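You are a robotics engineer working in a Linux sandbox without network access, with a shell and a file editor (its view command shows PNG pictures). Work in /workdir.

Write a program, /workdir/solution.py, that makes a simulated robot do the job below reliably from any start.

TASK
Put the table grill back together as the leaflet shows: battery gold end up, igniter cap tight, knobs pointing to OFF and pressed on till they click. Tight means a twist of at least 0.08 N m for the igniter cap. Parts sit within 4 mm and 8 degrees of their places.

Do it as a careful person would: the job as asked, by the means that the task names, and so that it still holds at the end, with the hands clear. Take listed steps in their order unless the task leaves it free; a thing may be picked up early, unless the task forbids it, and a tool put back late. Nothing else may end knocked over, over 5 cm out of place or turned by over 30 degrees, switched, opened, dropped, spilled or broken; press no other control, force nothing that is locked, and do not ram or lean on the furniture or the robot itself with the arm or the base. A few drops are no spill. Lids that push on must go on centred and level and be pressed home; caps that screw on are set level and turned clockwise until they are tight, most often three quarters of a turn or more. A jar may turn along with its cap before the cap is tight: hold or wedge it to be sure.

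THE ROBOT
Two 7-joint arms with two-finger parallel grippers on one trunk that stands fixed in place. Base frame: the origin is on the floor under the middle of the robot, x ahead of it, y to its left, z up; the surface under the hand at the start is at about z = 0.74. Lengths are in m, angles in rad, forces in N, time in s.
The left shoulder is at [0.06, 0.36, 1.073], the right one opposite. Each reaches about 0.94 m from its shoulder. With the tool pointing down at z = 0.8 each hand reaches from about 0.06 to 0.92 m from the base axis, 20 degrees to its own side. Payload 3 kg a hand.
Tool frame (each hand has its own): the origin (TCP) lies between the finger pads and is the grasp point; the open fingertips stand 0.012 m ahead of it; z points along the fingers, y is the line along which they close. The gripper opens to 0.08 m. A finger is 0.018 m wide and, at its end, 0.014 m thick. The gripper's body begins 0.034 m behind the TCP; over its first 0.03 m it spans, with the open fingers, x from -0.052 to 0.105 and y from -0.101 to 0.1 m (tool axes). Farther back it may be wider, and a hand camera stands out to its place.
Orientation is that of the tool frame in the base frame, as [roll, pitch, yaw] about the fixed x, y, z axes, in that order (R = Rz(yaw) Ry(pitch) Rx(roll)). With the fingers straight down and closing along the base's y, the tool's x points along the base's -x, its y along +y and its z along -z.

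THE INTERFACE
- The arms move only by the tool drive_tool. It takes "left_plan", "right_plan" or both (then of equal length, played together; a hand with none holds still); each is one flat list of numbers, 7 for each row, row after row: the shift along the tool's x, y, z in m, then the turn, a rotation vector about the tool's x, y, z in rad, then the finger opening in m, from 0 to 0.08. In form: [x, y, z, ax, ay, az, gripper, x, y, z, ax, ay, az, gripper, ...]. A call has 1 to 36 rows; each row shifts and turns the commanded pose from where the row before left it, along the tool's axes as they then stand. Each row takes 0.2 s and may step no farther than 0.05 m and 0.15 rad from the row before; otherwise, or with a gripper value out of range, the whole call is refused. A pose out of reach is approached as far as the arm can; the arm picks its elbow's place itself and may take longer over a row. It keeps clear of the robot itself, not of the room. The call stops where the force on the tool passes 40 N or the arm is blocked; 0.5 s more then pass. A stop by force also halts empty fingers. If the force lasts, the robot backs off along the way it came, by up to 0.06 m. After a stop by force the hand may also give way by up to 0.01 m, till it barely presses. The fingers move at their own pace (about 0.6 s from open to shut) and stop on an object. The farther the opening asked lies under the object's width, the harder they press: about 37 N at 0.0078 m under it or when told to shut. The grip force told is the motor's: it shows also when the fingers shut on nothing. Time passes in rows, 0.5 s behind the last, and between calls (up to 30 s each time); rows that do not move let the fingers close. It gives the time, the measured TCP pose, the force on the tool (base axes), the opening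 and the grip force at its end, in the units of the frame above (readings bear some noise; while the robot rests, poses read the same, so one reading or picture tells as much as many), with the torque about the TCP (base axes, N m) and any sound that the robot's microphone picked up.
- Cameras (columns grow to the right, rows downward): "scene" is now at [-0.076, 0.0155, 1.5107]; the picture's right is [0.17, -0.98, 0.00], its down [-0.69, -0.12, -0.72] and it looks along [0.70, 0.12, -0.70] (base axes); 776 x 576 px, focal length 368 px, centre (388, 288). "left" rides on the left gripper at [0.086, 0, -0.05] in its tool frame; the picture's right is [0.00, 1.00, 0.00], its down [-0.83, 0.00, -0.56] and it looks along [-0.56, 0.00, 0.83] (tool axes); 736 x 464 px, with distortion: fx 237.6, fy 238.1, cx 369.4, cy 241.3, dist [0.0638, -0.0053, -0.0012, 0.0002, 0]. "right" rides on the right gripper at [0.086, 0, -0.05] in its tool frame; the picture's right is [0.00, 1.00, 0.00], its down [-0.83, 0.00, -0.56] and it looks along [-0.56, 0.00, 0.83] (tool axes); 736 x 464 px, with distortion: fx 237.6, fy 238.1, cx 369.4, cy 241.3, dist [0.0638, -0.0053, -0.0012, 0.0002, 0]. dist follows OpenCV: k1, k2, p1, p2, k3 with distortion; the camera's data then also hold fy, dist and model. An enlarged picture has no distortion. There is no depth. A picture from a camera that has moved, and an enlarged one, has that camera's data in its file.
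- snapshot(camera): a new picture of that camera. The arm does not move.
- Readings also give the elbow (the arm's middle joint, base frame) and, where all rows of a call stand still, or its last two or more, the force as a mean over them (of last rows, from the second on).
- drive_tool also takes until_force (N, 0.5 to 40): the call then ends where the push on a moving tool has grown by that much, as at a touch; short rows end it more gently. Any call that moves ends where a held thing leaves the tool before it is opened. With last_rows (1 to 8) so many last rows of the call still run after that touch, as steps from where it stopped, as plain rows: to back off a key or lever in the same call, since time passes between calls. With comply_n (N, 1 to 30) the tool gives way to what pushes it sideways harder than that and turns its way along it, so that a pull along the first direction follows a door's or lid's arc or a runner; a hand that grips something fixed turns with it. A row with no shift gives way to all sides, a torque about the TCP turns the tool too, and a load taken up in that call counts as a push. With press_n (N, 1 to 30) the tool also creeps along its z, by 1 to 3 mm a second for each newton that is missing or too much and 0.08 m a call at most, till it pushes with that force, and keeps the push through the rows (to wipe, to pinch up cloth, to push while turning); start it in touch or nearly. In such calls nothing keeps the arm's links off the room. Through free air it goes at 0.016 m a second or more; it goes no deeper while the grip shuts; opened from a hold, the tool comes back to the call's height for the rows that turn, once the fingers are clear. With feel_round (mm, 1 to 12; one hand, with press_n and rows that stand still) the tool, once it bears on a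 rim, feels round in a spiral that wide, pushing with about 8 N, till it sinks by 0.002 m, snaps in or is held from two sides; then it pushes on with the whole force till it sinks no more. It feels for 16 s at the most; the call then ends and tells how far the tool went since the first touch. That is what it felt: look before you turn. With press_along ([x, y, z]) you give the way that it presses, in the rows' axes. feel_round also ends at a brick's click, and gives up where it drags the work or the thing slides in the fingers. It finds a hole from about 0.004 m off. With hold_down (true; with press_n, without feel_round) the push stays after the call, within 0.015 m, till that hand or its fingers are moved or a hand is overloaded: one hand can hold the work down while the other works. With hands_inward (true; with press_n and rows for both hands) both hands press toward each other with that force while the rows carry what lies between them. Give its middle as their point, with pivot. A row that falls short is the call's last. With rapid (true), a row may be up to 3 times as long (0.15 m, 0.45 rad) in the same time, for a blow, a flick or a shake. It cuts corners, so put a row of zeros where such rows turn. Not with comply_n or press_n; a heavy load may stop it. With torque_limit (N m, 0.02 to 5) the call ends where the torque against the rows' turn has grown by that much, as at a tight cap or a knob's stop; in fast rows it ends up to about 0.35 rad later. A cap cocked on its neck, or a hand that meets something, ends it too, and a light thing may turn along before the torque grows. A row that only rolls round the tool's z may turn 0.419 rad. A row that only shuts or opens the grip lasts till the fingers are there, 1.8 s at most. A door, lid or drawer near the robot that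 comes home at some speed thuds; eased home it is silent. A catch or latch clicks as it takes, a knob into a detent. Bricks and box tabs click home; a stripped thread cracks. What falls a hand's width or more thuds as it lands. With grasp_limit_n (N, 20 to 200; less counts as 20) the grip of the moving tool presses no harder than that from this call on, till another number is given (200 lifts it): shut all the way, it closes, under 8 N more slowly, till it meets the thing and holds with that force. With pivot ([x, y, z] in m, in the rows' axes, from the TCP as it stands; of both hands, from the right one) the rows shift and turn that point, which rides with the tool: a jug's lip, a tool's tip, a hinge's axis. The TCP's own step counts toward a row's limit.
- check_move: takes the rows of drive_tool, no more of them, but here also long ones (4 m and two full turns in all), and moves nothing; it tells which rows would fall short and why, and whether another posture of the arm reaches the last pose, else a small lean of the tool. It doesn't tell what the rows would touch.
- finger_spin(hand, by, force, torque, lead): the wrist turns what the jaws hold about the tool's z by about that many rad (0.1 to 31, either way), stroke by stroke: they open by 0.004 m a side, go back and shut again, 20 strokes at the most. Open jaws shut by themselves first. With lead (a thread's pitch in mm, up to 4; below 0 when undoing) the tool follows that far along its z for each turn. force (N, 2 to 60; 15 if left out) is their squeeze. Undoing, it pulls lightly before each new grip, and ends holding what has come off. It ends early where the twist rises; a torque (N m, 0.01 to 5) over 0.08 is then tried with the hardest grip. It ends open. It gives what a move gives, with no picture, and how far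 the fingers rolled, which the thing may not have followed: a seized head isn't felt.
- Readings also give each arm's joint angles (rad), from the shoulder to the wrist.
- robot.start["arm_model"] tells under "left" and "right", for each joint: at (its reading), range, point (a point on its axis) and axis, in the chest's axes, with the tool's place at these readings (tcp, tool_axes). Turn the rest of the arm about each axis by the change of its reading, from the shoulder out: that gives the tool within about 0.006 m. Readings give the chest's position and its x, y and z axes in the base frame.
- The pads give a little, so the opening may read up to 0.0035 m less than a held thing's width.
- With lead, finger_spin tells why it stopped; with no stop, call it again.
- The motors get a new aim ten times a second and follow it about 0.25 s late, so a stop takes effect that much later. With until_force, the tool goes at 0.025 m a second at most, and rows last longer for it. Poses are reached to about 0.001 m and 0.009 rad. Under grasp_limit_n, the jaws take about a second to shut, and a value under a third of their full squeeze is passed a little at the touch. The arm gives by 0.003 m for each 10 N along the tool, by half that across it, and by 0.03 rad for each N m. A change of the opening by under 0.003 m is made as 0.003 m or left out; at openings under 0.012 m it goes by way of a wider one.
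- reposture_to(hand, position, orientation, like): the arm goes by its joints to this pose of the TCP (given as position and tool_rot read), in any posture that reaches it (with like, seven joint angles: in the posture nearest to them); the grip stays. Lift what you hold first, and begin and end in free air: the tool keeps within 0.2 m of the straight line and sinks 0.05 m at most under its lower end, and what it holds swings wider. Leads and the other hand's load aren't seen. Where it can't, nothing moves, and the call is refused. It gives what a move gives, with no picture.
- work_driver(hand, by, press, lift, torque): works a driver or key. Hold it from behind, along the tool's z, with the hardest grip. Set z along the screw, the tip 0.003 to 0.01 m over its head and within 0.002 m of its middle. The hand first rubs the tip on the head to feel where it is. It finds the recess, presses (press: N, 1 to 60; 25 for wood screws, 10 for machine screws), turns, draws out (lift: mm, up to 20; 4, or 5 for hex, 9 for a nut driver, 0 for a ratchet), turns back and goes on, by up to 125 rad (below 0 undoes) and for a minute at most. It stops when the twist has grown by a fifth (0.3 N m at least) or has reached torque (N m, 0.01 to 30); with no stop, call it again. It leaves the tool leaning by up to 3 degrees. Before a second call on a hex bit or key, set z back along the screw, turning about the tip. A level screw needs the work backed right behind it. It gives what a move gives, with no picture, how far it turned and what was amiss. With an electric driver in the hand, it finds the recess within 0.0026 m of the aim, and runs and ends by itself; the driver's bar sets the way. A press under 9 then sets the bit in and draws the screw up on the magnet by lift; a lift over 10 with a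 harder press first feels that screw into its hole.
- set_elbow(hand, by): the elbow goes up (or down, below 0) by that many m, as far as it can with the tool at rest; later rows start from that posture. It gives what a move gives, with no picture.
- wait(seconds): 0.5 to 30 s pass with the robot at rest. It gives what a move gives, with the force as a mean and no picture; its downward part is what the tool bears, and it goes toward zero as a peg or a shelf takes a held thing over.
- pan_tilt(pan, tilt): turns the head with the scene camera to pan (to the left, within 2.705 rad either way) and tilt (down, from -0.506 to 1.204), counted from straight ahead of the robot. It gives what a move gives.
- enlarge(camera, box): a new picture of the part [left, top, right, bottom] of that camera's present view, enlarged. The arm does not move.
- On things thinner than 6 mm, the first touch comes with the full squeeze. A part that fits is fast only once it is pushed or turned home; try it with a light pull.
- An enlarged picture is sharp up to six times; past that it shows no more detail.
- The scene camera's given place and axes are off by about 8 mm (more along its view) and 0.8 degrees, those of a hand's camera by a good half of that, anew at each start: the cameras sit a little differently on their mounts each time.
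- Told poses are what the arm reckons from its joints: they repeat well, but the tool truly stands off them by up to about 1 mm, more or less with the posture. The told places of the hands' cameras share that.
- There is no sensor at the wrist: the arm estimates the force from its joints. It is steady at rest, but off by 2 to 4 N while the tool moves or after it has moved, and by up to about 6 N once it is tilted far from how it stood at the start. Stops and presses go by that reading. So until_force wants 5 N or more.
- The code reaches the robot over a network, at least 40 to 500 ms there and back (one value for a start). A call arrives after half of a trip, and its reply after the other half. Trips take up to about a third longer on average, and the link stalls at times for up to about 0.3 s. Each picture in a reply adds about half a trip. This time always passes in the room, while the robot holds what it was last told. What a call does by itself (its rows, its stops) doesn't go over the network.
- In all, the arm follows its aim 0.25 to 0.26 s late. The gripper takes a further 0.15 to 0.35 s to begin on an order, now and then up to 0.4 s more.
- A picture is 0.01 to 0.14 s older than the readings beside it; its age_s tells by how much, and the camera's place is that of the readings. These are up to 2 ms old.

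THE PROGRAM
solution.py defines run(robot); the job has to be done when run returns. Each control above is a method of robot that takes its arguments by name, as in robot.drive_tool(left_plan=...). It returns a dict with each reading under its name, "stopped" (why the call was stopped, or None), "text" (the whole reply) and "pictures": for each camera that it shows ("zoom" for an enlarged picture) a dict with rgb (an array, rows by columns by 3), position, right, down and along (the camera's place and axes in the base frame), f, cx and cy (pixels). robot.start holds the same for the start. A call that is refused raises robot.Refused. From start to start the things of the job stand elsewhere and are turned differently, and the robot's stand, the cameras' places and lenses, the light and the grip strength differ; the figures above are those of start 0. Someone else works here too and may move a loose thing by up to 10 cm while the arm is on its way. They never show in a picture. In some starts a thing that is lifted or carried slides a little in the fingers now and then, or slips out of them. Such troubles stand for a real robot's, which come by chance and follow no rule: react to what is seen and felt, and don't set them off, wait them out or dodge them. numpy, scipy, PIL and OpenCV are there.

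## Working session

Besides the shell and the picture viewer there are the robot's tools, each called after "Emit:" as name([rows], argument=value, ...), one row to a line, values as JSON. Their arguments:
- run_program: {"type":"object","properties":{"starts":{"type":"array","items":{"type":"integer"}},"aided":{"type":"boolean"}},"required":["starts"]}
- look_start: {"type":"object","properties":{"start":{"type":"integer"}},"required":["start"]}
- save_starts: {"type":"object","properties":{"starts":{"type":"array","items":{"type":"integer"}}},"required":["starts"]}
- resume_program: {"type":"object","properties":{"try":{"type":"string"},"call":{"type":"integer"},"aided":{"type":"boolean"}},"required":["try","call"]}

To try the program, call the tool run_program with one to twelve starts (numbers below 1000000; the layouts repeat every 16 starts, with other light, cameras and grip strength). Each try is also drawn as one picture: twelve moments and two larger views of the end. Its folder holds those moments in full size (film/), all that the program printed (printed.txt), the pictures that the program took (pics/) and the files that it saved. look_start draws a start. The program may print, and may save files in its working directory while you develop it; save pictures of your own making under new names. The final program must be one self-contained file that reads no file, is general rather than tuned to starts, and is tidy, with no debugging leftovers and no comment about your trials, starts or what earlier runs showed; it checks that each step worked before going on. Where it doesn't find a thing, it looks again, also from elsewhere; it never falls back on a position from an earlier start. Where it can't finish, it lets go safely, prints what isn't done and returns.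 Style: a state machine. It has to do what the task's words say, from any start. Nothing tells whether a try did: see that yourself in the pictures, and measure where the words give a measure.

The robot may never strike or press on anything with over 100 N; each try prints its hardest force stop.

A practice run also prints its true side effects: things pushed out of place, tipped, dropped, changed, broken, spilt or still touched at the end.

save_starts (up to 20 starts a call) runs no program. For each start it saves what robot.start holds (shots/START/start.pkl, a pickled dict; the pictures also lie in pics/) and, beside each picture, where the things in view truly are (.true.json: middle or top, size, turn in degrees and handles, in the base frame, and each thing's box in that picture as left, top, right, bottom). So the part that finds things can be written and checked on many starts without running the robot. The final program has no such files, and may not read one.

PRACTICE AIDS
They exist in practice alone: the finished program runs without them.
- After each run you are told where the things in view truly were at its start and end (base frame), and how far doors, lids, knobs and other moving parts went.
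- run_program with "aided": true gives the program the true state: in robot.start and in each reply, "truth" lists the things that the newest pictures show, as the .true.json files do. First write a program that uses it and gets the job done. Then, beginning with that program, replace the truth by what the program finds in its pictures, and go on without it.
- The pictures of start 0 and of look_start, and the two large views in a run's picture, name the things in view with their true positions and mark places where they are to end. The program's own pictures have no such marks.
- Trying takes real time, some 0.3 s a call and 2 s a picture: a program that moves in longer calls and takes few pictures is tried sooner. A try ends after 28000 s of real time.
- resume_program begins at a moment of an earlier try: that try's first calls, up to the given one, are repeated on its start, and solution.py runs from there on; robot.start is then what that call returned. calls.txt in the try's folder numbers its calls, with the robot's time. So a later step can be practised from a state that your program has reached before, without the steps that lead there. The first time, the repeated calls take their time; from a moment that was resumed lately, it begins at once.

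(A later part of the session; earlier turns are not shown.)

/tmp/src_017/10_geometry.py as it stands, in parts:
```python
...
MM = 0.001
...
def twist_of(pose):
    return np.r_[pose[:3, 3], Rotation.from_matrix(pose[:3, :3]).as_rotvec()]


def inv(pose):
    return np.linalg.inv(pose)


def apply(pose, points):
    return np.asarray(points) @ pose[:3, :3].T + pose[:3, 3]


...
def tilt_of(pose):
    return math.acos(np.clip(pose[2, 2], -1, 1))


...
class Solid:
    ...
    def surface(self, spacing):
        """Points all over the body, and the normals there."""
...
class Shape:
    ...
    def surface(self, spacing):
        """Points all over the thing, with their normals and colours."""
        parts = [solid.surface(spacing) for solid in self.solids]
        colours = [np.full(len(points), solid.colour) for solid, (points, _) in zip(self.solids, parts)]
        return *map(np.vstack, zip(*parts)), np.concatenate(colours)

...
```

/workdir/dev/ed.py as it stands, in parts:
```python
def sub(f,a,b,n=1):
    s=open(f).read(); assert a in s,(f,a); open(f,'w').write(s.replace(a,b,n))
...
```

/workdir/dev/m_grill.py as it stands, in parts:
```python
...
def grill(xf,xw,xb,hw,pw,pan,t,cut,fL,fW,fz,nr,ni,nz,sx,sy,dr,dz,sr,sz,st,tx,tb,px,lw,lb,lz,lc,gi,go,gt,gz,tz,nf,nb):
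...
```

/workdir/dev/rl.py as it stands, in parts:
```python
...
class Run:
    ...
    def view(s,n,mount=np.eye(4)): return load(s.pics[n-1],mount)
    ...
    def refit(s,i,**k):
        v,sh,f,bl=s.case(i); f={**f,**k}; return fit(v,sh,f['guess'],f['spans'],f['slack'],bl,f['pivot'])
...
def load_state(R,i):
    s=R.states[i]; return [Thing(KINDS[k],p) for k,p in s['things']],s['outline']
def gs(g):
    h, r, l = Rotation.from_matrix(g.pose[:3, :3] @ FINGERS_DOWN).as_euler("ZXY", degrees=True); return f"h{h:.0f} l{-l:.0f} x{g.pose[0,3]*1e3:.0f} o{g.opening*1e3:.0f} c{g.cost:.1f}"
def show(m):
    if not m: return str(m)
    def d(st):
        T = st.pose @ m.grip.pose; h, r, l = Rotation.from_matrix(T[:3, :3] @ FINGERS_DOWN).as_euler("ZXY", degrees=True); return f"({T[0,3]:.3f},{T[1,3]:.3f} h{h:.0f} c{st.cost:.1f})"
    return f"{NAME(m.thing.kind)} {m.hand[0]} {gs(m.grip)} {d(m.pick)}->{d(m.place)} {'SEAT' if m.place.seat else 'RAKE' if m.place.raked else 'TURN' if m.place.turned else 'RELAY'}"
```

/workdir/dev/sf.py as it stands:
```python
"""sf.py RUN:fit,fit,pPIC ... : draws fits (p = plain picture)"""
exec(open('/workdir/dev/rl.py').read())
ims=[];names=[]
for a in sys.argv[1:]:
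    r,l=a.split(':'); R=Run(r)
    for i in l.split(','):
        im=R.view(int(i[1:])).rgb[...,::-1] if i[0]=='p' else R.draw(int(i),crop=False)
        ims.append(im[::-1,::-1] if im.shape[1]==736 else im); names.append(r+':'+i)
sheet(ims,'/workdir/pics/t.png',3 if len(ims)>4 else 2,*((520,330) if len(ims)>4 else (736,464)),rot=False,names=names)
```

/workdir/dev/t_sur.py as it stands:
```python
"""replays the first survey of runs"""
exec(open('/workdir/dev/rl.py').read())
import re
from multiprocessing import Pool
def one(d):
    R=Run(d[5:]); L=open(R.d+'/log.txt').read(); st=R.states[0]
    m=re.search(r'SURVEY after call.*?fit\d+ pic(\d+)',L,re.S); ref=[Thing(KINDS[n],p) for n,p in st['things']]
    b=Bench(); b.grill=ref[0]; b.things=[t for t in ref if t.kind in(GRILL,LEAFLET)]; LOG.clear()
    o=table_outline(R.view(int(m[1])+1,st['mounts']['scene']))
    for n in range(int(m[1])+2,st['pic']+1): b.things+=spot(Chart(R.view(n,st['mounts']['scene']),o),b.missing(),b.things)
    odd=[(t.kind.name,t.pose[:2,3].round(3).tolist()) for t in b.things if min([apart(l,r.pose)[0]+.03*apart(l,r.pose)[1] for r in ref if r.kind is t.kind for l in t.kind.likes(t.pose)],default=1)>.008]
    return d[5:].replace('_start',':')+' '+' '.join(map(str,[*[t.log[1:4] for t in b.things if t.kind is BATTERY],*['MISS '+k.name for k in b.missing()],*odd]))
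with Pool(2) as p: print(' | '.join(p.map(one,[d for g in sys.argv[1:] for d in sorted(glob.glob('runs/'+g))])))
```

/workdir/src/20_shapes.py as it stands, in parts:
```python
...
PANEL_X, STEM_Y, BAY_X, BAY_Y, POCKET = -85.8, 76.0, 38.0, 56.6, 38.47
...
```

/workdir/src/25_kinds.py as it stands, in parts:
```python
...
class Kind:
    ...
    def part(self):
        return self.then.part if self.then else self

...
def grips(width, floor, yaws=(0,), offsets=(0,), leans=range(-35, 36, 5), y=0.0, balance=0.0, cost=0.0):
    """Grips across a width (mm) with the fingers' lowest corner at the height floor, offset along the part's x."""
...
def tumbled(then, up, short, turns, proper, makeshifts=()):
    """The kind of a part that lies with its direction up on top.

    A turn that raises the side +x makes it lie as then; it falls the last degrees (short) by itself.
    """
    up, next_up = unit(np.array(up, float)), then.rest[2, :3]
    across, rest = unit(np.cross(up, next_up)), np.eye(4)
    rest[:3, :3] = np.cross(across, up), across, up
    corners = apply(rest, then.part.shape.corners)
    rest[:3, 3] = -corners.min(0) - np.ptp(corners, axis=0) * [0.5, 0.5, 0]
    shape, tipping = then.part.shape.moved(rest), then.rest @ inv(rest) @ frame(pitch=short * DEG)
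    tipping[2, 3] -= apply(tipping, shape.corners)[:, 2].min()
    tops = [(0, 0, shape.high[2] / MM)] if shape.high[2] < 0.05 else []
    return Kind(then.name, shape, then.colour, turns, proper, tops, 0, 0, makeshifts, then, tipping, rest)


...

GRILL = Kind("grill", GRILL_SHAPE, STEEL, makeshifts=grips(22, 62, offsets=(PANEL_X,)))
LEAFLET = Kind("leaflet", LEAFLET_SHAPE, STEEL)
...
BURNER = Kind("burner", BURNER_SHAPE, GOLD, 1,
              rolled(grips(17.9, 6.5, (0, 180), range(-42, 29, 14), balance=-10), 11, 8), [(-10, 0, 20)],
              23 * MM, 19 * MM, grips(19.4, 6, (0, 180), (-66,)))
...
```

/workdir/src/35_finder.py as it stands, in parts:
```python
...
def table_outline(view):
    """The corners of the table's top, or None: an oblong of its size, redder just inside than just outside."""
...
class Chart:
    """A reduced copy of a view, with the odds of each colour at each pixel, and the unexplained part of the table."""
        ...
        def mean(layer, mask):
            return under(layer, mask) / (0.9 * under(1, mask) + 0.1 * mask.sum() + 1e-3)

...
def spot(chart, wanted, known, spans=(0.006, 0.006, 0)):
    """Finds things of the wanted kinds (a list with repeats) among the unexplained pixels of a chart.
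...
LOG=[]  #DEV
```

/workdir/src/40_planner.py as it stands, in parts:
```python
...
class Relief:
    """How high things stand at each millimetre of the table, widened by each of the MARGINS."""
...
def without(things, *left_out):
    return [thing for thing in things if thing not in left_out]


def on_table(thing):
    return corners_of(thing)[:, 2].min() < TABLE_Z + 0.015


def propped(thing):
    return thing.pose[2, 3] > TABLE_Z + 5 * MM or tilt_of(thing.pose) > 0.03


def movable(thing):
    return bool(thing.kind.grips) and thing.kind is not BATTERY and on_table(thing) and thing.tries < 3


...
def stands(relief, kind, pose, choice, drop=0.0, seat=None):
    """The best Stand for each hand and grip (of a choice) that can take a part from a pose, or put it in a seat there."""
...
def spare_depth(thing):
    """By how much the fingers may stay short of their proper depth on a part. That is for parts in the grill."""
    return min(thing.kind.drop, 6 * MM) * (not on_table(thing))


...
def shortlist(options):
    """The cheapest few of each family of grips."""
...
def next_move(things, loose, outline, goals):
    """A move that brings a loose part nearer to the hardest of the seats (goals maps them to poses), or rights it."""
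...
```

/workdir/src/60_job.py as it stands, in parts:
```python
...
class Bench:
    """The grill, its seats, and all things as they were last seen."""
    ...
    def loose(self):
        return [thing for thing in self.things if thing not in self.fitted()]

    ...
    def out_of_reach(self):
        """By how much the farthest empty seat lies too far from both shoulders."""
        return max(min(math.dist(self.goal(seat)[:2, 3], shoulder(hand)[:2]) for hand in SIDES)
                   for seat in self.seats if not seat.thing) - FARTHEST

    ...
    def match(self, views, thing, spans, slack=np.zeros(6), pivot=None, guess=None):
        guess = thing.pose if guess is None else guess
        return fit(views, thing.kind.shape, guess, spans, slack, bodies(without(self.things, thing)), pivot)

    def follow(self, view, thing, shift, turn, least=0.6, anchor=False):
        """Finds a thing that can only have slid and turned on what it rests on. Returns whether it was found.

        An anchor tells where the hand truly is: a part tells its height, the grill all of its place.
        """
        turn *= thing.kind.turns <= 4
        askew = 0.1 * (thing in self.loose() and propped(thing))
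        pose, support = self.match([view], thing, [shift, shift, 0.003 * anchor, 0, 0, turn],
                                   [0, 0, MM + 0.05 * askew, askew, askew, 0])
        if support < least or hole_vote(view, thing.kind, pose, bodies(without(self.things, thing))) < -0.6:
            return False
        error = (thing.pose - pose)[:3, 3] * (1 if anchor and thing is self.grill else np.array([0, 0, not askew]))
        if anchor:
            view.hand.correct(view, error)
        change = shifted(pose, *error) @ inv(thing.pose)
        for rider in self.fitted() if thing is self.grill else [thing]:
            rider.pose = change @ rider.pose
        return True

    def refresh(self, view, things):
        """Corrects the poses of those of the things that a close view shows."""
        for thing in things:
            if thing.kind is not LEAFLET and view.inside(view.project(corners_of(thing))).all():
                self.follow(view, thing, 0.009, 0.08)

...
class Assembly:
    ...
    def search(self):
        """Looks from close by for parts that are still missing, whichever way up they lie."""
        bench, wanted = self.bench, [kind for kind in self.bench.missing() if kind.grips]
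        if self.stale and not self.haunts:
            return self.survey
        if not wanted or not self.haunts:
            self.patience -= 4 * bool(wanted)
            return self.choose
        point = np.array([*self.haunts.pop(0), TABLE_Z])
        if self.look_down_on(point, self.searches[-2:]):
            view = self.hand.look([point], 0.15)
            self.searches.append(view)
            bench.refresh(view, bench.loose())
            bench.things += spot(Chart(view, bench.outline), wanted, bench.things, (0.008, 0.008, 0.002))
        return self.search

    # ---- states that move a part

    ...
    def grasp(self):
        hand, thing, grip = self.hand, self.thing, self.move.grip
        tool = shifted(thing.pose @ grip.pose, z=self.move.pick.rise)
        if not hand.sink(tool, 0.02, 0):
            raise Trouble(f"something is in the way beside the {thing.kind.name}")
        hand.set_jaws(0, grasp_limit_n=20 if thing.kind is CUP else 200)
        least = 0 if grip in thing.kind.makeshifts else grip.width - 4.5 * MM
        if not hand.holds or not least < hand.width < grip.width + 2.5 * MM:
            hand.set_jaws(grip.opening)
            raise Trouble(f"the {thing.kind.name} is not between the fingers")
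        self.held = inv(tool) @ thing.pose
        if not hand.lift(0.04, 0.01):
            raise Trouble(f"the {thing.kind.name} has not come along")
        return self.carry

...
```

```bash
cd /workdir; cat src/20_shapes.py; sed -n '/^def fit/,$p' src/30_vision.py
```

```text
# ---------------------------------------------------------------- the grill, its parts and the hand

PANEL_X, STEM_Y, BAY_X, BAY_Y, POCKET = -85.8, 76.0, 38.0, 56.6, 38.47
HOLDER_FLOOR = 4 * MM
# Where holes are, and which way they face
BURNER_HOLES = [(x, 8.9 * y, 18.7, 0, y, 0.87) for x in np.linspace(-40.2, 55.2, 16) for y in (0.5, -0.5)]
BRIQUETTE_HOLES = [(x, y, 23.6, 0, 0, 1) for x in (4, -4) for y in (6, -6)]


def chamfered(x0, x1, y0, y1, z0, z1, dx=0.0, dy=0.0, traced="all"):
    """A wall whose top is cut back by dx at the side x1 and by dy at the side y1."""
    cut_x, cut_y = x1 - math.copysign(dx, x1 - x0), y1 - math.copysign(dy, y1 - y0)
    return Solid([oblong(abs(x - x0), abs(y - y0), z, (x0 + x) / 2, (y0 + y) / 2)
                  for x, y, z in ((x1, y1, z0), (x1, y1, z1 - 3), (cut_x, cut_y, z1))], STEEL, traced)


def grill_shape():
    """The origin lies on the table under the middle; x points to the back, where OFF is."""
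    solids = [box(-121.5, -46, -115.2, 115.2, 10, 59.6, traced="top"),
              box(-46, 122, -115.9, 115.9, 10, 28, traced="none"),
              box(-11, 87, -21.3, 21.3, 28, 31.9, traced="top"),
              post([(11, 59.8), (11, 71.8)], BLACK, x=PANEL_X),
              post([(9.1, 71.8), (9.1, 72)], BLACK, "top", x=PANEL_X)]
    for side in (1, -1):
        y = side * STEM_Y
        solids += [chamfered(-46, 122, side * 115.9, side * 111.9, 28, 97, dy=1.7, traced="top"),
                   post([(8, 59.6), (8, 61)], BLACK, "top", PANEL_X, y),
                   post([(3.1, 61), (3.1, 69.6), (2.05, 71.6)], GOLD, "outline", PANEL_X, y, 16),
                   Solid([[[-68.5, y, z], [-63, y - 2.6, z], [-63, y + 2.6, z]] for z in (59.6, 59.9)], RED, "top")]
    for outer, wall, edge, notch in ((-46, -42, -31.9, 10.75), (122, 118, 107.9, 5.85)):
        solids += [chamfered(outer, wall, -115.9, 115.9, 28, 97, dx=1.7, traced="top"),
                   box(wall, edge, -17.9, 17.9, 82.1, 87.5), box(wall, edge, -1.4, 1.4, 87.5, 96, traced="none")]
        for side in (1, -1):
            solids += [box(wall, edge, side * 93.9, side * 111.9, 82.1, 87.5)]
            solids += [chamfered(wall, edge, side * y0, side * y1, 28, top, dy=2) for y0, y1, top in (
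                (26.7, 30.6, 62.5), (86.6, 82.6, 62.5), (30.6, BAY_Y - notch, 54.6), (82.6, BAY_Y + notch, 54.6))]
    return Shape(solids, 2.0)


def tray_shape():
    solids = [box(-78.5, 78.5, -25, 25, 0, 4, BLUE, "outline")]
    solids += [box(-78.5, 78.5, side * 21.7, side * 25, 4, 11.7, BLUE) for side in (1, -1)]
    return Shape(solids + [box(k * POCKET - 1.55, k * POCKET + 1.55, -21.7, 21.7, 4, 11.7, BLUE) for k in range(-2, 3)])


def briquette_shape():
    body = Solid([oblong(30, 37.5, 0), oblong(33, 40.8, 3.3), oblong(33, 40.8, 17.2), oblong(18.3, 24.5, 23.5)], BEIGE)
    return Shape([body] + [post([(1.8, 23.5), (1.8, 23.7)], BLACK, "top", x, y, 12)
                           for x, y, *_ in BRIQUETTE_HOLES], 1.0)


def grate_shape():
    """The handle is on the side -y."""
    solids = [box(-35, 35, -51.2, -45.8, 19.4, 33.4)]
    for end in (1, -1):
        solids += [box(end * 71.6, end * 78.4, -53.8, 53.8, 0, 5.8),
                   box(end * 30, end * 35, -51.2, -45.8, 6, 19.4, traced="none")]
    return Shape(solids + [rod([(1.8, -72), (1.8, 72)], (k - 3.5) * 13.86, 5.1, 12, 0.3) for k in range(8)])


GRILL_SHAPE, TRAY_SHAPE, BRIQUETTE_SHAPE, GRATE_SHAPE = grill_shape(), tray_shape(), briquette_shape(), grate_shape()
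TABLE_SHAPE = Shape([box(-350, 350, -600, 600, -30, 0, TABLE)], 6.0)
LEAFLET_SHAPE = Shape([Solid([oblong(1, 420, 3), oblong(1, 420, 257, 159)], STEEL, "outline")], 4.0)
CUP_SHAPE = Shape([Solid([oblong(89.7, 35.8, z, corner=4.4) for z in (0, 21.6)], traced="top"),
                   Solid([oblong(86.8, 33.3, z, corner=3.1) for z in (21.6, 21.8)], traced="top")])
BURNER_SHAPE = Shape([box(-78.3, -56.9, -9.6, 9.6, 0, 20.4, GOLD), box(64.2, 78.4, -4.7, 4.7, 0, 14.4),
                      rod([(8.9, -56.9), (8.9, 61.6), (7.8, 64.2)], 0, 11, 24, 0.6)])
BATTERY_SHAPE = Shape([post([(5.3, 0), (6.8, 1.5), (6.8, 34.2)], GREEN, "outline"),
                       post([(6.9, 34.5), (6.9, 49.2)], GOLD), post([(2.6, 49.2), (2.6, 50.7)], count=16)], 1.0)
HOLDER_SHAPE = Shape([box(-22.4, 22.4, -22.4, 22.4, 0, 19.7, WOOD)])
CAP_SHAPE = Shape([post([(15.45, 0), (15.45, 25.8), (14, 28.9)], BLACK), post([(9, 29.1), (8.55, 32)], RED)], 1.0)
KNOB_SHAPE = Shape([post([(17, 0), (17, 11.6)], BLACK), box(1.9, 15.3, -2.15, 2.15, 27.2, 27.4, traced="top"),
                    Solid([oblong(31.4, 11, 11.6, corner=1), oblong(31.4, 11, 26.2, corner=1),
                           oblong(29.4, 9, 27.2, corner=0.3)], BLACK, "outline")], 1.0)


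@functools.cache
def hand_shape(opening):
    """The palm and the fingers at an opening (mm), in the tool's axes. Only the black pads are traced."""
    solids = [Solid([oblong(37, 200, -34), oblong(43, 203, -40), oblong(64, 204, -100)], traced="none")]
    for side in (1, -1):
        for colour, rings in ((BLACK, [(17.4, 0, 9.4, 9.9), (17.4, 0, 9.4, -5.3)]),
                              (STEEL, [(16.4, 9.9, 14, 9.9), (16.4, 9.9, 15.5, -5)]),
                              (STEEL, [(17.4, 8.2, 15.5, -5), (21, 17, 26, -23)]),
                              (STEEL, [(21, 17, 26, -23), (21, 17, 26, -34)])):
            solids.append(Solid([oblong(width, outer - inner, z, 0, side * (opening + inner + outer) / 2)
                                 for width, inner, outer, z in rings], colour, "all" if colour == BLACK else "none"))
    return Shape(solids, 1.0)


@functools.cache
def hand_hull(opening):
    """Points, with normals, on the room that the hand needs at an opening (mm)."""
    camera = [(95, -43), (113, -69), (87, -88), (68, -60)]
    finger = [(17.6, 0, 14.2, 13.4), (21, 4, 25.4, -23), (21, 4, 26, -34)]
    parts = [Solid([oblong(width, outer - inner, z, 0, side * (opening + inner + outer) / 2)
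                    for width, inner, outer, z in finger]).surface(3 * MM) for side in (1, -1)]
    parts += [solid.surface(6 * MM) for solid in (
        Solid([oblong(38, 203, -32.3), oblong(46, 206, -40), oblong(68, 208, -100)]), box(-55, -26, -21, 21, -82, -43),
        box(25, 80, -12, 12, -90, -64), Solid([[[x, y, z] for x, z in camera] for y in (-16, 16)]))]
    parts.append(post([(50, -100), (95, -118), (95, -165)], count=16).surface(15 * MM))
    return tuple(map(np.vstack, zip(*parts)))
def fit(views, shape, guess, spans, slack=np.zeros(6), blockers=(), pivot=None):
    """Fits a shape to some pictures. Returns the pose and the share of its edges that were found.

    spans are the shifts and turns that are searched; slack is the play left in the other directions.
    """
    spans, pose = np.array(spans, float), guess
    pivot = frame(apply(guess, shape.middle)) if pivot is None else pivot
    for part in (1, 0.2) if spans[3:].max() > 0.1 else (1,):
        traces = traces_of(views, shape, pose, blockers, 300)
        if not traces:
            return guess, 0.0
        pose = search(traces, pose, pose @ inv(guess) @ pivot, part * spans)
    play = np.maximum(spans, slack)
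    return likeliest([settle(views, shape, guess, guess, np.minimum(play, [MM] * 3 + [0.02] * 3), blockers, pivot),
                      settle(views, shape, pose, guess, play, blockers, pivot)])


def hole_vote(view, kind, pose, blockers):
    """Outlines hardly tell which way up a part lies. From -1 to 1: does a close view show holes where they belong?"""
    holes = np.array({BURNER: BURNER_HOLES, BRIQUETTE: BRIQUETTE_HOLES}.get(kind.part, [])).reshape(-1, 6)
    pose = pose @ kind.rest
    points, normals = apply(pose, holes[:, :3] * MM), holes[:, 3:] @ pose[:3, :3].T
    points = points[((unit(view.pose[:3, 3] - points) * normals).sum(1) > 0.4) & view.shows(points, blockers)]
    if not len(points) or not view.hand:
        return 0.0
    spots = points[:, None] + np.array([-3.2, 3.2, -1, 0, 1])[:, None] * MM * pose[:3, 0]
    tones = cv2.remap(view.tone[..., 1], np.float32(view.project(spots)), None, cv2.INTER_LINEAR)
    return np.sign(tones[:, :2].min(1) - tones[:, 2:].min(1) - 0.05).sum() / (len(points) + len(holes) / 4)
```

```bash
cd /workdir; cat /tmp/x.py; echo ------; cat /tmp/b.py | head -40; python3 dev/lg.py 018_start46 | cut -c1-260 | head -20
```

```text
def AFTER(job):
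    pass
------
exec(open('/workdir/dev/rl.py').read())
R=Run('018_start46'); i=[k for k,s in enumerate(R.states) if s['call']==113][0]; T,o=load_state(R,i); st=R.states[i]; t=[x for x in T if x.kind is BURNER and x.pose[2,3]<.75][0]
o=table_outline(R.view(12,st['mounts']['scene'])); LOG.clear()
for n in (26,39):
    v=R.view(n,st['mounts']['left']); v.hand=1; f=spot(Chart(v,o),[BURNER],without(T,t),(.008,.008,.002)); print(len(f),LOG); LOG.clear()
T=without(T,t)+f; print(show(next_move(T,f,o,{})))
R=Run('018_start50')
for sp in ([.05,0,.02,.03,.1,0],): print(R.refit(82,spans=sp)[1])
T,o=load_state(R,-1); t=[x for x in T if x.kind.part is BURNER and x.pose[2,3]<.75]; b=Bench(); b.grill=T[0]; t0=time.time()
print(NAME(t[0].kind),(inv(T[0].pose)@t[0].pose)[:3,3],show(next_move(T,t,o,{s:b.goal(s) for s in b.seats[1:2]})),time.time()-t0)
R=Run('018_start44'); T,o=load_state(R,2); b=Bench(); b.grill=T[0]; print(b.out_of_reach()); pk=stands(Relief(T),GRILL,T[0].pose,GRILL.makeshifts); print([(h,gs(g),pk[h,g].cost) for h,g in shortlist(pk)][:2])
for d in sorted(glob.glob('runs/01[34]_*')):
    b.grill=load_state(Run(d[5:]),0)[0][0]; print(round(b.out_of_reach()*1e3),end=' ')
== /workdir/runs/018_start46
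 |SU .85
39 grease cup r w36 l10 r0 x-1  up0 RELAY cpu 1 |AP .97 |CA .99 z1.1 |CH .96
55 grease cup l w36 l15 r0 x-11  up5 cpu 0 |AP .91 |CA .92 x1.2 |AI .84 z-1.1 |CH .94 |CH .94
75 burner l w18 l-0 r-8 x-14  up7 cpu 2 |AP .80
   ! c83 t173 l 16 z=133.6 w=0 F [-0.1 -0.3 0 ] e1.32 j3=0.4 stopped in row 8 (left hand): the held thing left the tool; the commanded pose is now the measured one | heard: thud | stopped in row 8 (left h
   ! TROUBLE the burner has not arrived |SE .89 x-1.6 y5.9 Y4.6 |SU .86
95 burner l w18 l-0 r8 x0  up7 cpu 3 |AP .91 |CA .92 |AI .84 |CH .85 |CH .87
113 burner l w18 l-20 r-8 x30  up0 RELAY cpu 2 |AP .70 x-7.2 y-6.5
   ! TROUBLE the burner is no longer where it was |SU .87
129 burner l w18 l-20 r-8 x30  up0 RELAY cpu 2 |AP .70 x-7.5 y-5.9
   ! TROUBLE the burner is no longer where it was |SU .86
144 burner l w18 l-20 r-8 x30  up0 RELAY cpu 2 |AP .73 x-7 y-5.2 z3.3
   ! TROUBLE the burner is no longer where it was |SU .86
159 burner l w18 l-20 r-8 x30  up0 RELAY cpu 2 |AP .79 x-7.1 y-5.4 z3.4
   ! TROUBLE the burner is no longer where it was |SU .86
174 burner l w18 l-20 r-8 x30  up0 RELAY cpu 2 |AP .69 x-7.3 y-5.2
   ! TROUBLE the burner is no longer where it was |SU .86
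189 burner l w18 l-20 r-8 x30  up0 RELAY cpu 2 |AP .77 x-7.2 y-5.1 z3.3
   ! TROUBLE the burner is no longer where it was |SU .86
```

```bash
cd /workdir; ls runs | tr '\n' ' '; time python3 dev/t_sur.py '014*' '015*' '016*' '018_start4[013-9]' '018_start5*'
```

```text
002_start0 003_start0 004_start0 005_start0 006_start0 007_start0 008_start0 008_start1 008_start2 008_start3 008_start4 008_start5 008_start6 008_start7 009_start0 009_start4 009_start7 010_start7 011_start7 012_start7 013_start0 013_start1 013_start10 013_start11 013_start12 013_start13 013_start2 013_start3 013_start5 013_start6 013_start8 013_start9 014_start17 014_start18 014_start19 014_start21 014_start22 014_start24 014_start25 014_start26 014_start28 014_start29 014_start30 014_start31 015_start34 015_start36 015_start37 015_start39 016_start34 017_start32 017_start33 017_start34 017_start35 017_start36 017_start37 017_start38 017_start39 018_start40 018_start41 018_start42 018_start43 018_start44 018_start45 018_start46 018_start47 018_start48 018_start49 018_start50 018_start51 multiprocessing.pool.RemoteTraceback: 
"""
Traceback (most recent call last):
  File "/workdir/dev/t_sur.py", line 9, in one
    o=table_outline(R.view(int(m[1])+1,st['mounts']['scene']))
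                               ~^^^
TypeError: 'NoneType' object is not subscriptable
"""

The above exception was the direct cause of the following exception:

Traceback (most recent call last):
  File "/workdir/dev/t_sur.py", line 13, in <module>
    with Pool(2) as p: print(' | '.join(p.map(one,[d for g in sys.argv[1:] for d in sorted(glob.glob('runs/'+g))])))
                                        ~~~~~^^^^^^^^^^^^^^^^^^^^^^^^^^^^^^^^^^^^^^^^^^^^^^^^^^^^^^^^^^^^^^^^^^^^^
TypeError: 'NoneType' object is not subscriptable

real	2m36.351s
user	4m45.122s
sys	0m5.140s
```

```bash
cd /workdir; time python3 dev/t_sur.py '014*' '015*' '018_start4[013-9]' '018_start5*'; python3 dev/sf.py 018_start46:p26,p39 018_start50:82,81
```

```text
014:17 (0.82, 1.17, 0.75) | 014:18 (0.86, 1.19, 0.78) | 014:19 (0.83, 1.15, 0.74) | 014:21 (0.86, 1.18, 0.76) | 014:22 (0.81, 1.24, 0.83) | 014:24 (0.8, 1.22, 0.81) | 014:25 (0.84, 1.19, 0.76) | 014:26 (0.82, 1.23, 0.81) | 014:28 (0.83, 1.17, 0.76) | 014:29 (0.68, 1.15, 0.77) ('briquette', [0.711, -0.09]) | 014:30 (0.83, 1.15, 0.73) | 014:31 (0.82, 1.2, 0.79) | 015:34 (0.86, 1.19, 0.77) ('battery', [0.685, -0.397]) ('briquette', [0.762, -0.206]) ('briquette', [0.778, -0.15]) ('knob', [0.67, -0.317]) ('igniter cap', [0.737, -0.335]) ('grease cup', [0.851, -0.341]) ('briquette', [0.692, -0.223]) ('briquette', [0.699, -0.134]) ('burner', [0.739, 0.383]) ('burner', [0.74, 0.443]) | 015:36 (0.82, 1.23, 0.82) ('battery', [0.785, -0.4]) ('briquette', [0.661, -0.213]) ('briquette', [0.72, -0.213]) ('knob', [0.663, -0.298]) ('grease cup', [0.758, -0.332]) ('briquette', [0.678, -0.134]) ('briquette', [0.743, -0.143]) ('burner', [0.689, 0.355]) | 015:37 (0.84, 1.23, 0.82) ('battery', [0.741, -0.343]) ('briquette', [0.633, -0.063]) ('briquette', [0.685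, -0.15]) ('briquette', [0.743, -0.166]) ('igniter cap', [0.646, -0.303]) ('knob', [0.748, -0.232]) ('grease cup', [0.832, -0.268]) ('burner', [0.686, 0.409]) | 015:39 (0.83, 1.24, 0.83) ('battery', [0.785, -0.355]) ('briquette', [0.682, -0.197]) ('briquette', [0.757, -0.091]) ('briquette', [0.756, -0.156]) ('knob', [0.665, -0.293]) ('burner', [0.673, 0.411]) ('burner', [0.687, 0.505]) | 018:40 (0.81, 1.15, 0.73) | 018:41 (0.83, 1.14, 0.72) | 018:43 (0.86, 1.19, 0.78) | 018:44 (0.84, 1.17, 0.76) | 018:45 (0.82, 1.13, 0.72) | 018:46 (0.81, 1.22, 0.81) | 018:47 (0.82, 1.17, 0.76) | 018:48 (0.83, 1.21, 0.81) | 018:49 (0.8, 1.26, 0.85) | 018:50 (0.88, 1.15, 0.73) | 018:51 (0.83, 1.2, 0.79)
real	2m51.327s
user	5m17.982s
sys	0m5.964s
```

View /workdir/pics/t.png

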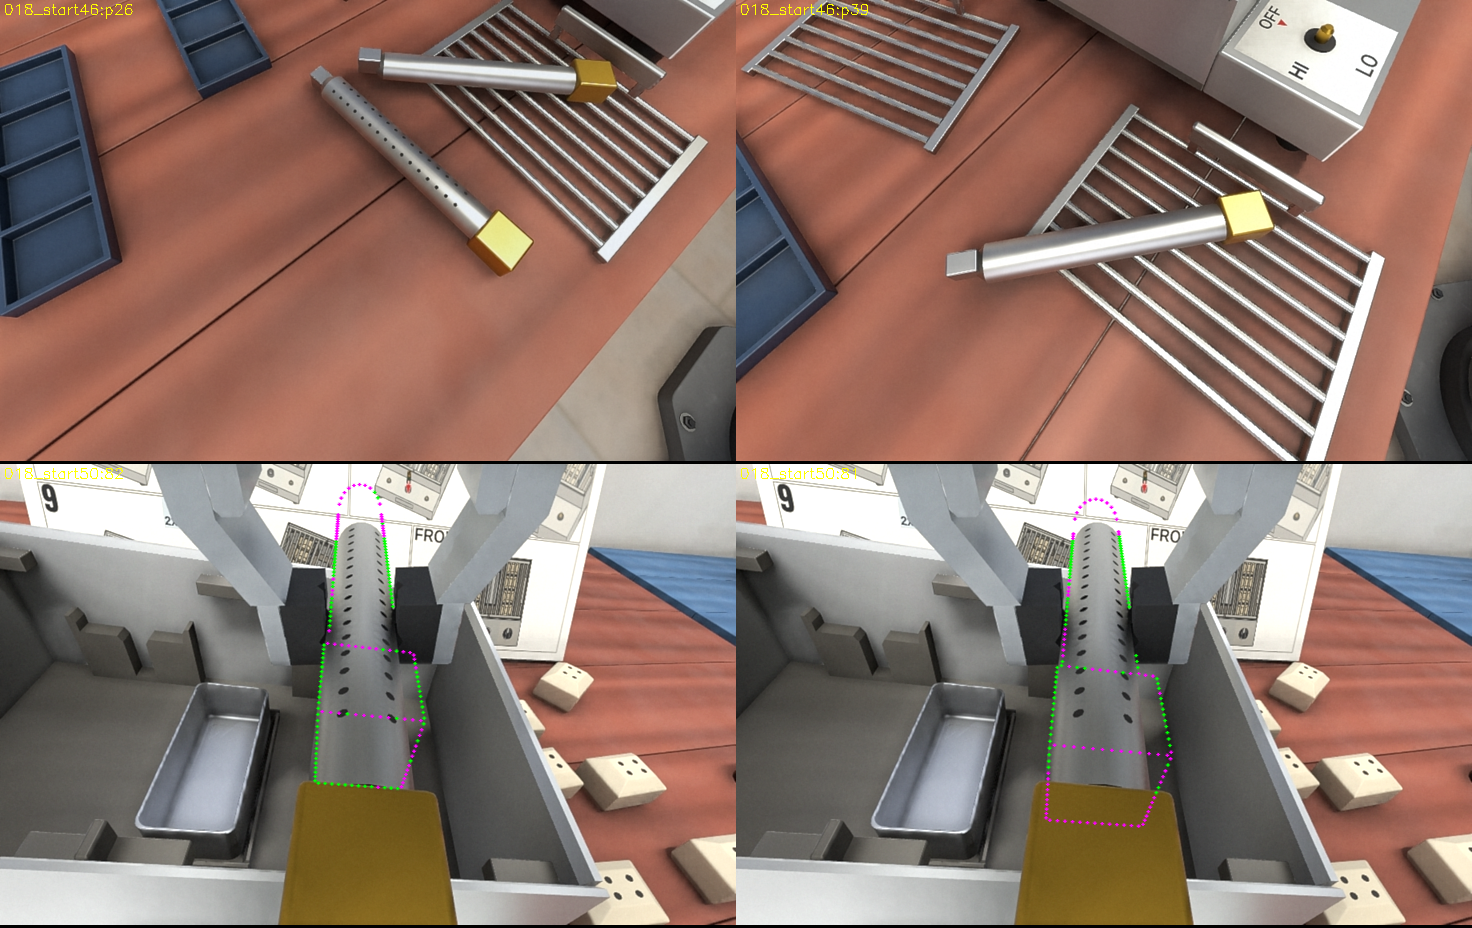

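```bash
cd /workdir; for d in runs/008* runs/013* runs/014* runs/018*; do echo -n "${d#runs/}: "; grep -h "TROUBLE" $d/log.txt | sed 's/  TROUBLE //; s/the //; s/ is no longer where it was/:moved/; s/ has not arrived/:DROP/; s/ has not come along/:DROP0/' | uniq -c | head -6 | tr -s ' ' | tr '\n' ';'; echo; done | grep -v ': $'
```

```text
013_start1:  1 knob is not between the fingers;
013_start10:  5 there is no way to move a briquette;
013_start11:  1 burner is not where it was let go; 4 no burner is in sight;
013_start12:  1 tray:moved; 1 briquette:DROP0; 3 there is no way to move a briquette;
013_start13:  1 there is no way to move a grease cup; 4 there is no way to move a burner;
013_start2:  1 there is no way to move a tray;
013_start3:  2 right camera does not show the grill; 1 grease cup:DROP0; 2 grill:moved;
013_start6:  1 burner is not between the fingers; 4 briquette has not followed the fingertips;
013_start8:  2 briquette has not followed the fingertips;
013_start9:  1 briquette:DROP0; 4 briquette has not followed the fingertips;
014_start18:  1 burner:DROP0; 1 burner:DROP;
014_start19:  1 briquette:DROP; 1 briquette:DROP0; 1 something is in way under the briquette; 3 something is in way beside the briquette;
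014_start21:  1 briquette:DROP0; 1 grate:DROP0; 4 no battery is in sight;
014_start24:  1 briquette has slipped in the fingers;
014_start26:  1 briquette:moved;
014_start29:  1 grease cup:DROP0; 1 something is in way beside the briquette; 2 no grate is in sight; 1 grate:DROP; 1 battery:DROP0;
014_start30:  1 briquette:moved; 2 no grate is in sight;
014_start31:  2 something is in way under the briquette;
018_start40:  1 burner is not between the fingers;
018_start42:  1 grease cup is not where it was let go; 10 there is no way to move a grease cup;
018_start44:  3 grease cup has slipped in the fingers; 22 there is no way to move a briquette;
018_start46:  1 burner:DROP; 24 burner:moved;
018_start47:  1 tray:DROP0; 1 something is in way beside the tray;
018_start48:  25 cap does not go onto its neck;
018_start49:  1 grease cup is not between the fingers;
018_start50:  1 grease cup has slipped in the fingers; 1 grease cup cannot be put in as it is held now; 2 grease cup has slipped in the fingers; 1 burner has slipped in the fingers; 1 burner:DROP; 2 there is no way to move a burner;
018_start51:  1 briquette:DROP0; 1 briquette is not between the fingers; 1 briquette:DROP;grep: runs/008_start0/log.txt: No such file or directory
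grep: runs/008_start1/log.txt: No such file or directory
grep: runs/008_start2/log.txt: No such file or directory
grep: runs/008_start3/log.txt: No such file or directory
grep: runs/008_start4/log.txt: No such file or directory
grep: runs/008_start5/log.txt: No such file or directory
grep: runs/008_start6/log.txt: No such file or directory
grep: runs/008_start7/log.txt: No such file or directory
```

```bash
cd /workdir; sed -n '1,/^def fit/p' src/30_vision.py
```

```text
# ---------------------------------------------------------------- pictures

class View:
    """An enlarged picture (they have no distortion), the pose of its camera, and the hand that blocks part of it."""

    def __init__(self, picture, mount=np.eye(4)):
        self.rgb, self.hand, self.blockers = np.asarray(picture["rgb"]), None, []
        self.f, self.centre = picture["f"], np.array([picture["cx"], picture["cy"]]) - 0.5
        self.size = np.array(self.rgb.shape[1::-1])
        self.told = camera_pose(picture)
        self.pose = self.told @ mount
        self.tone = cv2.GaussianBlur(np.log(self.rgb.astype(np.float32) + 25), (0, 0), 1.0)

    def edge_gaps(self):
        """For each of eight directions, how far each pixel lies from an edge that faces that way."""
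        dx, dy = (cv2.Sobel(self.tone, cv2.CV_32F, *order, scale=500) for order in ((1, 0), (0, 1)))
        strongest = (dx ** 2 + dy ** 2).argmax(2)[..., None]
        dx, dy = (np.take_along_axis(slope, strongest, 2)[..., 0] for slope in (dx, dy))
        edges = cv2.Canny(dx.astype(np.int16), dy.astype(np.int16), 50, 90, L2gradient=True) > 0
        sector = np.arctan2(dy, dx) * 8 / math.pi
        return np.array([cv2.distanceTransform(np.uint8(~edges | (np.abs((sector - k + 4) % 8 - 4) > 1.1)),
                                               cv2.DIST_L2, 3) for k in range(8)])

    def project(self, points):
        local = apply(inv(self.pose), points)
        return self.centre + self.f * local[..., :2] / np.maximum(local[..., 2:], 1e-3)

    def inside(self, pixels, border=0):
        return ((pixels > border) & (pixels < self.size - 1 - border)).all(-1)

    def shows(self, points, blockers):
        """Which of the points are in the picture, and not behind the hand or other bodies."""
        shown = self.inside(self.project(points), 4)
        for shape, pose in [*blockers, *self.blockers]:
            shown[shown] = ~shape.hides(apply(inv(pose), points[shown]), apply(inv(pose), self.pose[:3, 3]))
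        return shown

    def ground(self, pixels, z):
        """Where the rays through these pixels meet the height z."""
        pixels = np.atleast_2d(pixels)
        rays = np.c_[(pixels - self.centre) / self.f, np.ones(len(pixels))] @ self.pose[:3, :3].T
        return self.pose[:3, 3] + rays * ((z - self.pose[2, 3]) / np.minimum(rays[:, 2:], -1e-3))

    def scale(self, points):
        """Pixels per metre at a point, or at each of several."""
        return self.f / np.maximum(apply(inv(self.pose), points)[..., 2], 0.02)


def camera_pose(picture):
    pose = np.eye(4)
    pose[:3, :3] = Rotation.from_matrix(np.array([picture[k] for k in ("right", "down", "along")]).T).as_matrix()
    pose[:3, 3] = picture["position"]
    return pose


class Trace:
    """The visible edge samples of a shape in a view, to be matched with the picture's edges."""

    def __init__(self, view, shape, pose, blockers=(), most=900):
        self.view, index = view, shape.seen_from(apply(inv(pose), view.pose[:3, 3]))
        index = index[view.shows(apply(pose, shape.points[index]), blockers)]
        self.index = index[np.linspace(0, len(index) - 1, min(most, len(index))).astype(int)]
        self.points, self.along = shape.points[self.index], shape.along[self.index]
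        self.scale = view.scale(apply(pose, self.points))

    def scan(self, pose, reach):
        """Contrast peaks across each edge, up to reach pixels to both sides."""
        self.pixels = self.view.project(apply(pose, self.points))
        tangent = unit(self.view.project(apply(pose, self.points + MM * self.along)) - self.pixels)
        self.normal = tangent[:, ::-1] * [1, -1]
        steps, profile = np.arange(-math.ceil(reach) - 2, math.ceil(reach) + 3), 0
        for slide in (-3, -1, 1, 3):
            spots = (self.pixels + slide * tangent)[:, None] + steps[:, None] * self.normal[:, None]
            profile = profile + cv2.remap(self.view.tone, spots.astype(np.float32), None, cv2.INTER_LINEAR,
                                          borderMode=cv2.BORDER_REPLICATE) / 4
        slope = np.linalg.norm(np.gradient(profile, axis=1), axis=2)
        before, after = np.roll(slope, 1, 1), np.roll(slope, -1, 1)
        peak = (slope > before) & (slope >= after)
        peak[:, [0, -1]] = False
        self.fine = steps + np.where(peak, 0.5 * (after - before) / (2 * slope - before - after + 1e-9), 0)
        self.peaks = np.where(peak, slope ** 2 / (slope ** 2 + 0.035 ** 2), 0)

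    def match(self, pose, reach):
        """Ties each sample to the likeliest edge of the picture within reach (m)."""
        reach = np.maximum(reach * self.scale, 2.0)[:, None]
        self.scan(pose, reach.max())
        best = (self.peaks * np.exp(-2 * (self.fine / reach) ** 2)).argmax(1)
        rows = np.arange(len(best))
        self.weight = self.peaks[rows, best]
        self.found = self.pixels + self.fine[rows, best][:, None] * self.normal

    def misses(self, pose):
        """How far (m) each sample lies from the edge that it is tied to."""
        return ((self.view.project(apply(pose, self.points)) - self.found) * self.normal).sum(1) / self.scale

    def hits(self, pose):
        """Which of the samples lie on a clear edge."""
        limit = np.maximum(0.4 * MM, 1.2 / self.scale)
        self.match(pose, 2 * limit)
        return (np.abs(self.misses(pose)) < limit) & (self.weight > 0.2)

    def linearise(self, pose, nudged, size):
        """Notes how the samples move toward each of some poses, a small share (size) of the way out."""
        self.scan(pose, 0)
        self.rates = np.array([self.view.project(apply(other, self.points)) - self.pixels for other in nudged]) / size
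        return (self.rates * self.normal).sum(2)

    def scores(self, grid, blur):
        """How near to edges the samples lie, for each mix (a row of the grid) of those moves."""
        sector = np.rint(np.arctan2(*self.normal.T[::-1]) * 8 / math.pi).astype(int) % 8
        u, v = (np.clip(self.pixels[:, k] + grid @ self.rates[..., k] + 0.5, 0, self.view.size[k] - 1).astype(int)
                for k in (0, 1))
        return np.exp(-0.5 * (self.view.edge_gaps[sector, v, u] / blur) ** 2).sum(1)


def traces_of(views, shape, pose, blockers, most):
    traces = [Trace(view, shape, pose, blockers, most // len(views)) for view in views]
    return [trace for trace in traces if len(trace.index) >= 25]


def search(traces, pose, pivot, spans):
    """The best pose within some shifts and turns (spans, along the axes of the pivot frame), coarse to fine."""
    def moved(twist):
        return pivot @ nudge(twist) @ inv(pivot) @ pose

    axes = np.diag(spans)[spans > 0]
    across = np.hstack([trace.linearise(pose, [moved(1e-3 * axis) for axis in axes], 1e-3) for trace in traces])
    sweeps = np.sqrt(np.mean(across ** 2, axis=1)) + 1e-6
    step = finest = max(0.3 * MM * max(trace.scale.mean() for trace in traces), 0.8)
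    while np.prod(2 * np.ceil(sweeps / step) + 1) > 16000:
        step *= 1.15
    counts = np.ceil(sweeps / step).astype(int)
    grid, cell = np.array(list(itertools.product(*[np.linspace(-1, 1, 2 * n + 1) for n in counts]))), 1 / counts
    while True:
        scores = sum(trace.scores(grid, 0.6 * (step + finest)) for trace in traces) / across.shape[1]
        grid = grid[np.argsort(0.01 * (grid ** 2).sum(1) - scores)[:40]]
        if step <= finest:
            return moved(grid[0] @ axes)
        step, cell = step / 2, cell / 2
        around = np.array(list(itertools.product((-1, 0, 1), repeat=len(axes)))) * cell
        grid = np.unique((grid[:, None] + around).reshape(-1, len(axes)).round(6), axis=0)


def settle(views, shape, pose, guess, play, blockers, pivot):
    """Draws a pose onto the nearest edges, held to the guess by springs as soft as the play."""
    def moved(values):
        return pivot @ nudge(values @ np.diag(play)[play > 0]) @ inv(pivot) @ guess

    def misses(pose):
        return np.concatenate([trace.misses(pose) for trace in traces])

    values = twist_of(inv(pivot) @ pose @ inv(guess) @ pivot)[play > 0] / play[play > 0]
    traces, springs = traces_of(views, shape, pose, blockers, 900), np.eye(len(values))
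    if not traces:
        return pose, 0.0
    for reach in (1.4 * MM, 0.9 * MM, 0.6 * MM):
        for trace in traces:
            trace.match(pose, reach)
        weight, scale = np.hstack([(trace.weight, trace.scale) for trace in traces])
        blur = np.maximum(reach / 4, 0.6 / scale)
        for _ in range(4):
            now = misses(pose)
            rates = np.array([misses(moved(values + 0.01 * axis)) - now for axis in springs]) / 0.01
            pulls = rates * weight / (1 + (now / blur) ** 2) / (4 * blur) ** 2
            values = values - np.linalg.solve(pulls @ rates.T + springs, pulls @ now + values)
            pose = moved(values)
    return pose, float(np.concatenate([trace.hits(pose) for trace in traces]).mean())


def likeliest(fits):
    """Of fits in the order of how likely they were beforehand, a later one wins only if it is clearly better."""
    return functools.reduce(lambda best, other: other if other[1] > best[1] + 0.05 else best, fits)


def fit(views, shape, guess, spans, slack=np.zeros(6), blockers=(), pivot=None):
```

```bash
cd /workdir; cat > /tmp/e.py <<'E'
exec(open('/workdir/dev/ed.py').read())
J='src/60_job.py'; P='src/40_planner.py'; K='src/25_kinds.py'
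sub(J,'''        askew = 0.1 * (thing in self.loose() and propped(thing))
        pose, support = self.match([view], thing, [shift, shift, 0.003 * anchor, 0, 0, turn],
''','''        askew = 0.1 * (thing in self.loose() and (propped(thing) or overlies(thing, self.loose())))
        pose, support = self.match([view], thing, [shift, shift, 0.012 if askew else 0.003 * anchor, 0, 0, turn],
''')
sub(J,'''            bench.refresh(view, bench.loose())
            bench.things += spot(Chart(view, bench.outline), wanted, bench.things, (0.008, 0.008, 0.002))
''','''            bench.refresh(view, bench.loose())
            found = spot(Chart(view, bench.outline), wanted, bench.things, (0.008, 0.008, 0.002))
            bench.things += found
            bench.refresh(view, found)
''')
sub(P,'''def movable(thing):''','''def overlies(thing, things):
    """Whether a part reaches across one of some things, so that it must lie on it."""
    points = apply(thing.pose, thing.kind.shape.surface(6 * MM)[0])
    return any(((apply(inv(other.pose), points) - other.kind.shape.middle) ** 2
                < ((other.kind.shape.high - other.kind.shape.low) / 2) ** 2)[:, :2].all(1).mean() > 0.05
               for other in without(things, thing) if other.kind.shape.high[2] < 0.035)


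def movable(thing):''')
sub(P,'''    """By how much the fingers may stay short of their proper depth on a part. That is for parts in the grill."""
    return min(thing.kind.drop, 6 * MM) * (not on_table(thing))''','''    """By how much the fingers may stay short of their proper depth on a part that lies on or in something."""
    return min(thing.kind.drop, 6 * MM) * propped(thing)''')
sub(K,'turns, proper, tops, 0, 0, makeshifts, then','turns, proper, tops, 0, 4 * MM, makeshifts, then')
sub(K,'grips(22, 62, offsets=(PANEL_X,))','grips(22, 62, offsets=(PANEL_X,), balance=PANEL_X)')
E
python3 /tmp/e.py; sed -n 1,40p src/10_geometry.py; grep -n "middle" src/10_geometry.py
cat > /tmp/b.py <<'E'
exec(open('/workdir/dev/rl.py').read())
R=Run('018_start46'); i=[k for k,s in enumerate(R.states) if s['call']==113][0]; T,o=load_state(R,i); st=R.states[i]; t=[x for x in T if x.kind is BURNER and x.pose[2,3]<.75][0]
o=table_outline(R.view(12,st['mounts']['scene'])); LOG.clear()
for n in (26,39):
    v=R.view(n,st['mounts']['left']); v.hand=1; f=spot(Chart(v,o),[BURNER],without(T,t),(.008,.008,.002)); print(len(f),LOG); LOG.clear()
    b=Bench(); b.grill=T[0]; b.things=without(T,t)+f; print(f[0].pose[:3,3].round(4)); b.refresh(v,f); print(f[0].pose[:3,3].round(4),tilt_of(f[0].pose))
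T=without(T,t)+f; t0=time.time(); print(show(next_move(T,f,o,{})),time.time()-t0)
R=Run('018_start50')
for sp in ([.05,0,.02,.03,.1,0],[.05,0,.02,.03,.6,0],[.03,0,.01,0,.6,0]):
    p,s=R.refit(82,spans=sp); F=R.fits[82]; print(s,twist_of(inv(F['pivot'])@p@inv(F['guess'])@F['pivot']).round(3))
R=Run('018_start44')
for k in (3,6,-1):
    T,o=load_state(R,k); b=Bench(); b.grill=T[0]; print(b.out_of_reach()); pk=stands(Relief(T),GRILL,T[0].pose,GRILL.makeshifts); print([(h,gs(g),pk[h,g].cost) for h,g in shortlist(pk)][:2])
E
python3 /tmp/b.py
```

```text
import functools
import itertools
import math
from dataclasses import dataclass, field, replace

import cv2
import numpy as np
from scipy import ndimage
from scipy.optimize import least_squares
from scipy.spatial.transform import Rotation

MM = 0.001
DEG = math.pi / 180
TABLE_Z = 0.74
TABLE, STEEL, BEIGE, BLUE, BLACK, GOLD, RED, GREEN, WOOD = range(9)


# ---------------------------------------------------------------- frames

def frame(place=(0, 0, 0), yaw=0.0, pitch=0.0, roll=0.0):
    """A 4 x 4 pose."""
    pose = np.eye(4)
    pose[:3, :3] = Rotation.from_euler("xyz", [roll, pitch, yaw]).as_matrix()
    pose[:3, 3] = place
    return pose


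def nudge(twist):
    """The pose of a shift (three numbers) and a rotation vector (three more)."""
    pose = np.eye(4)
    pose[:3, :3] = Rotation.from_rotvec(twist[3:]).as_matrix()
    pose[:3, 3] = twist[:3]
    return pose


def twist_of(pose):
    return np.r_[pose[:3, 3], Rotation.from_matrix(pose[:3, :3]).as_rotvec()]


def inv(pose):
89:        self.middle = self.corners.mean(0)
90:        self.radius = np.linalg.norm(self.corners - self.middle, axis=1).max()
95:        self.normals = normals * np.sign(((anchors - self.middle) * normals).sum(1))[:, None]
131:        near = np.linalg.norm(np.cross(unit(rays), self.middle - points), axis=1) < self.radius
192:        self.middle = (self.low + self.high) / 2
1 [('burner -z', 0.84, 1.26, 0.82, [0.65, 0.423, 0.74, 0], '-z:1.26/0.82 +y:1.05/0.64 -y:1.05/0.75')]
[0.65  0.423 0.74 ]
[0.648 0.428 0.747] 0.0294501078663861
1 [('burner -z', 0.37, 1.15, 0.75, [0.648, 0.426, 0.74, 0], '-z:1.15/0.75 -z:1.02/0.76 +y:0.95/0.58')]
[0.648 0.426 0.74 ]
[0.647 0.428 0.746] 0.024798997191235468
burner -z l h-0 l-35 x28 o30 c1.4 (0.663,0.450 h55 c0.1)->(0.611,0.480 h-90 c2.0) TURN 1.4508745670318604
0.64 [-0.01   0.     0.003  0.004  0.051 -0.012]
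0.5151515151515151 [ 0.    -0.    -0.    -0.002 -0.004  0.001]
0.5964912280701754 [-0.011 -0.     0.001 -0.    -0.045  0.003]
0.052901230170390945
[('left', 'h-0 l-0 x-86 o34 c0.0', np.float64(1.0452344285003543)), ('left', 'h-0 l15 x-87 o34 c0.2', np.float64(1.045243473468046))]
0.05284242763837277
[('left', 'h-0 l-0 x-86 o34 c0.0', np.float64(1.0452171445539309)), ('left', 'h-0 l15 x-87 o34 c0.2', np.float64(1.0452261640286882))]
0.05300327270729377
[('left', 'h-0 l-0 x-86 o34 c0.0', np.float64(1.045206322475474)), ('left', 'h-0 l15 x-87 o34 c0.2', np.float64(1.0452153236091204))]
```

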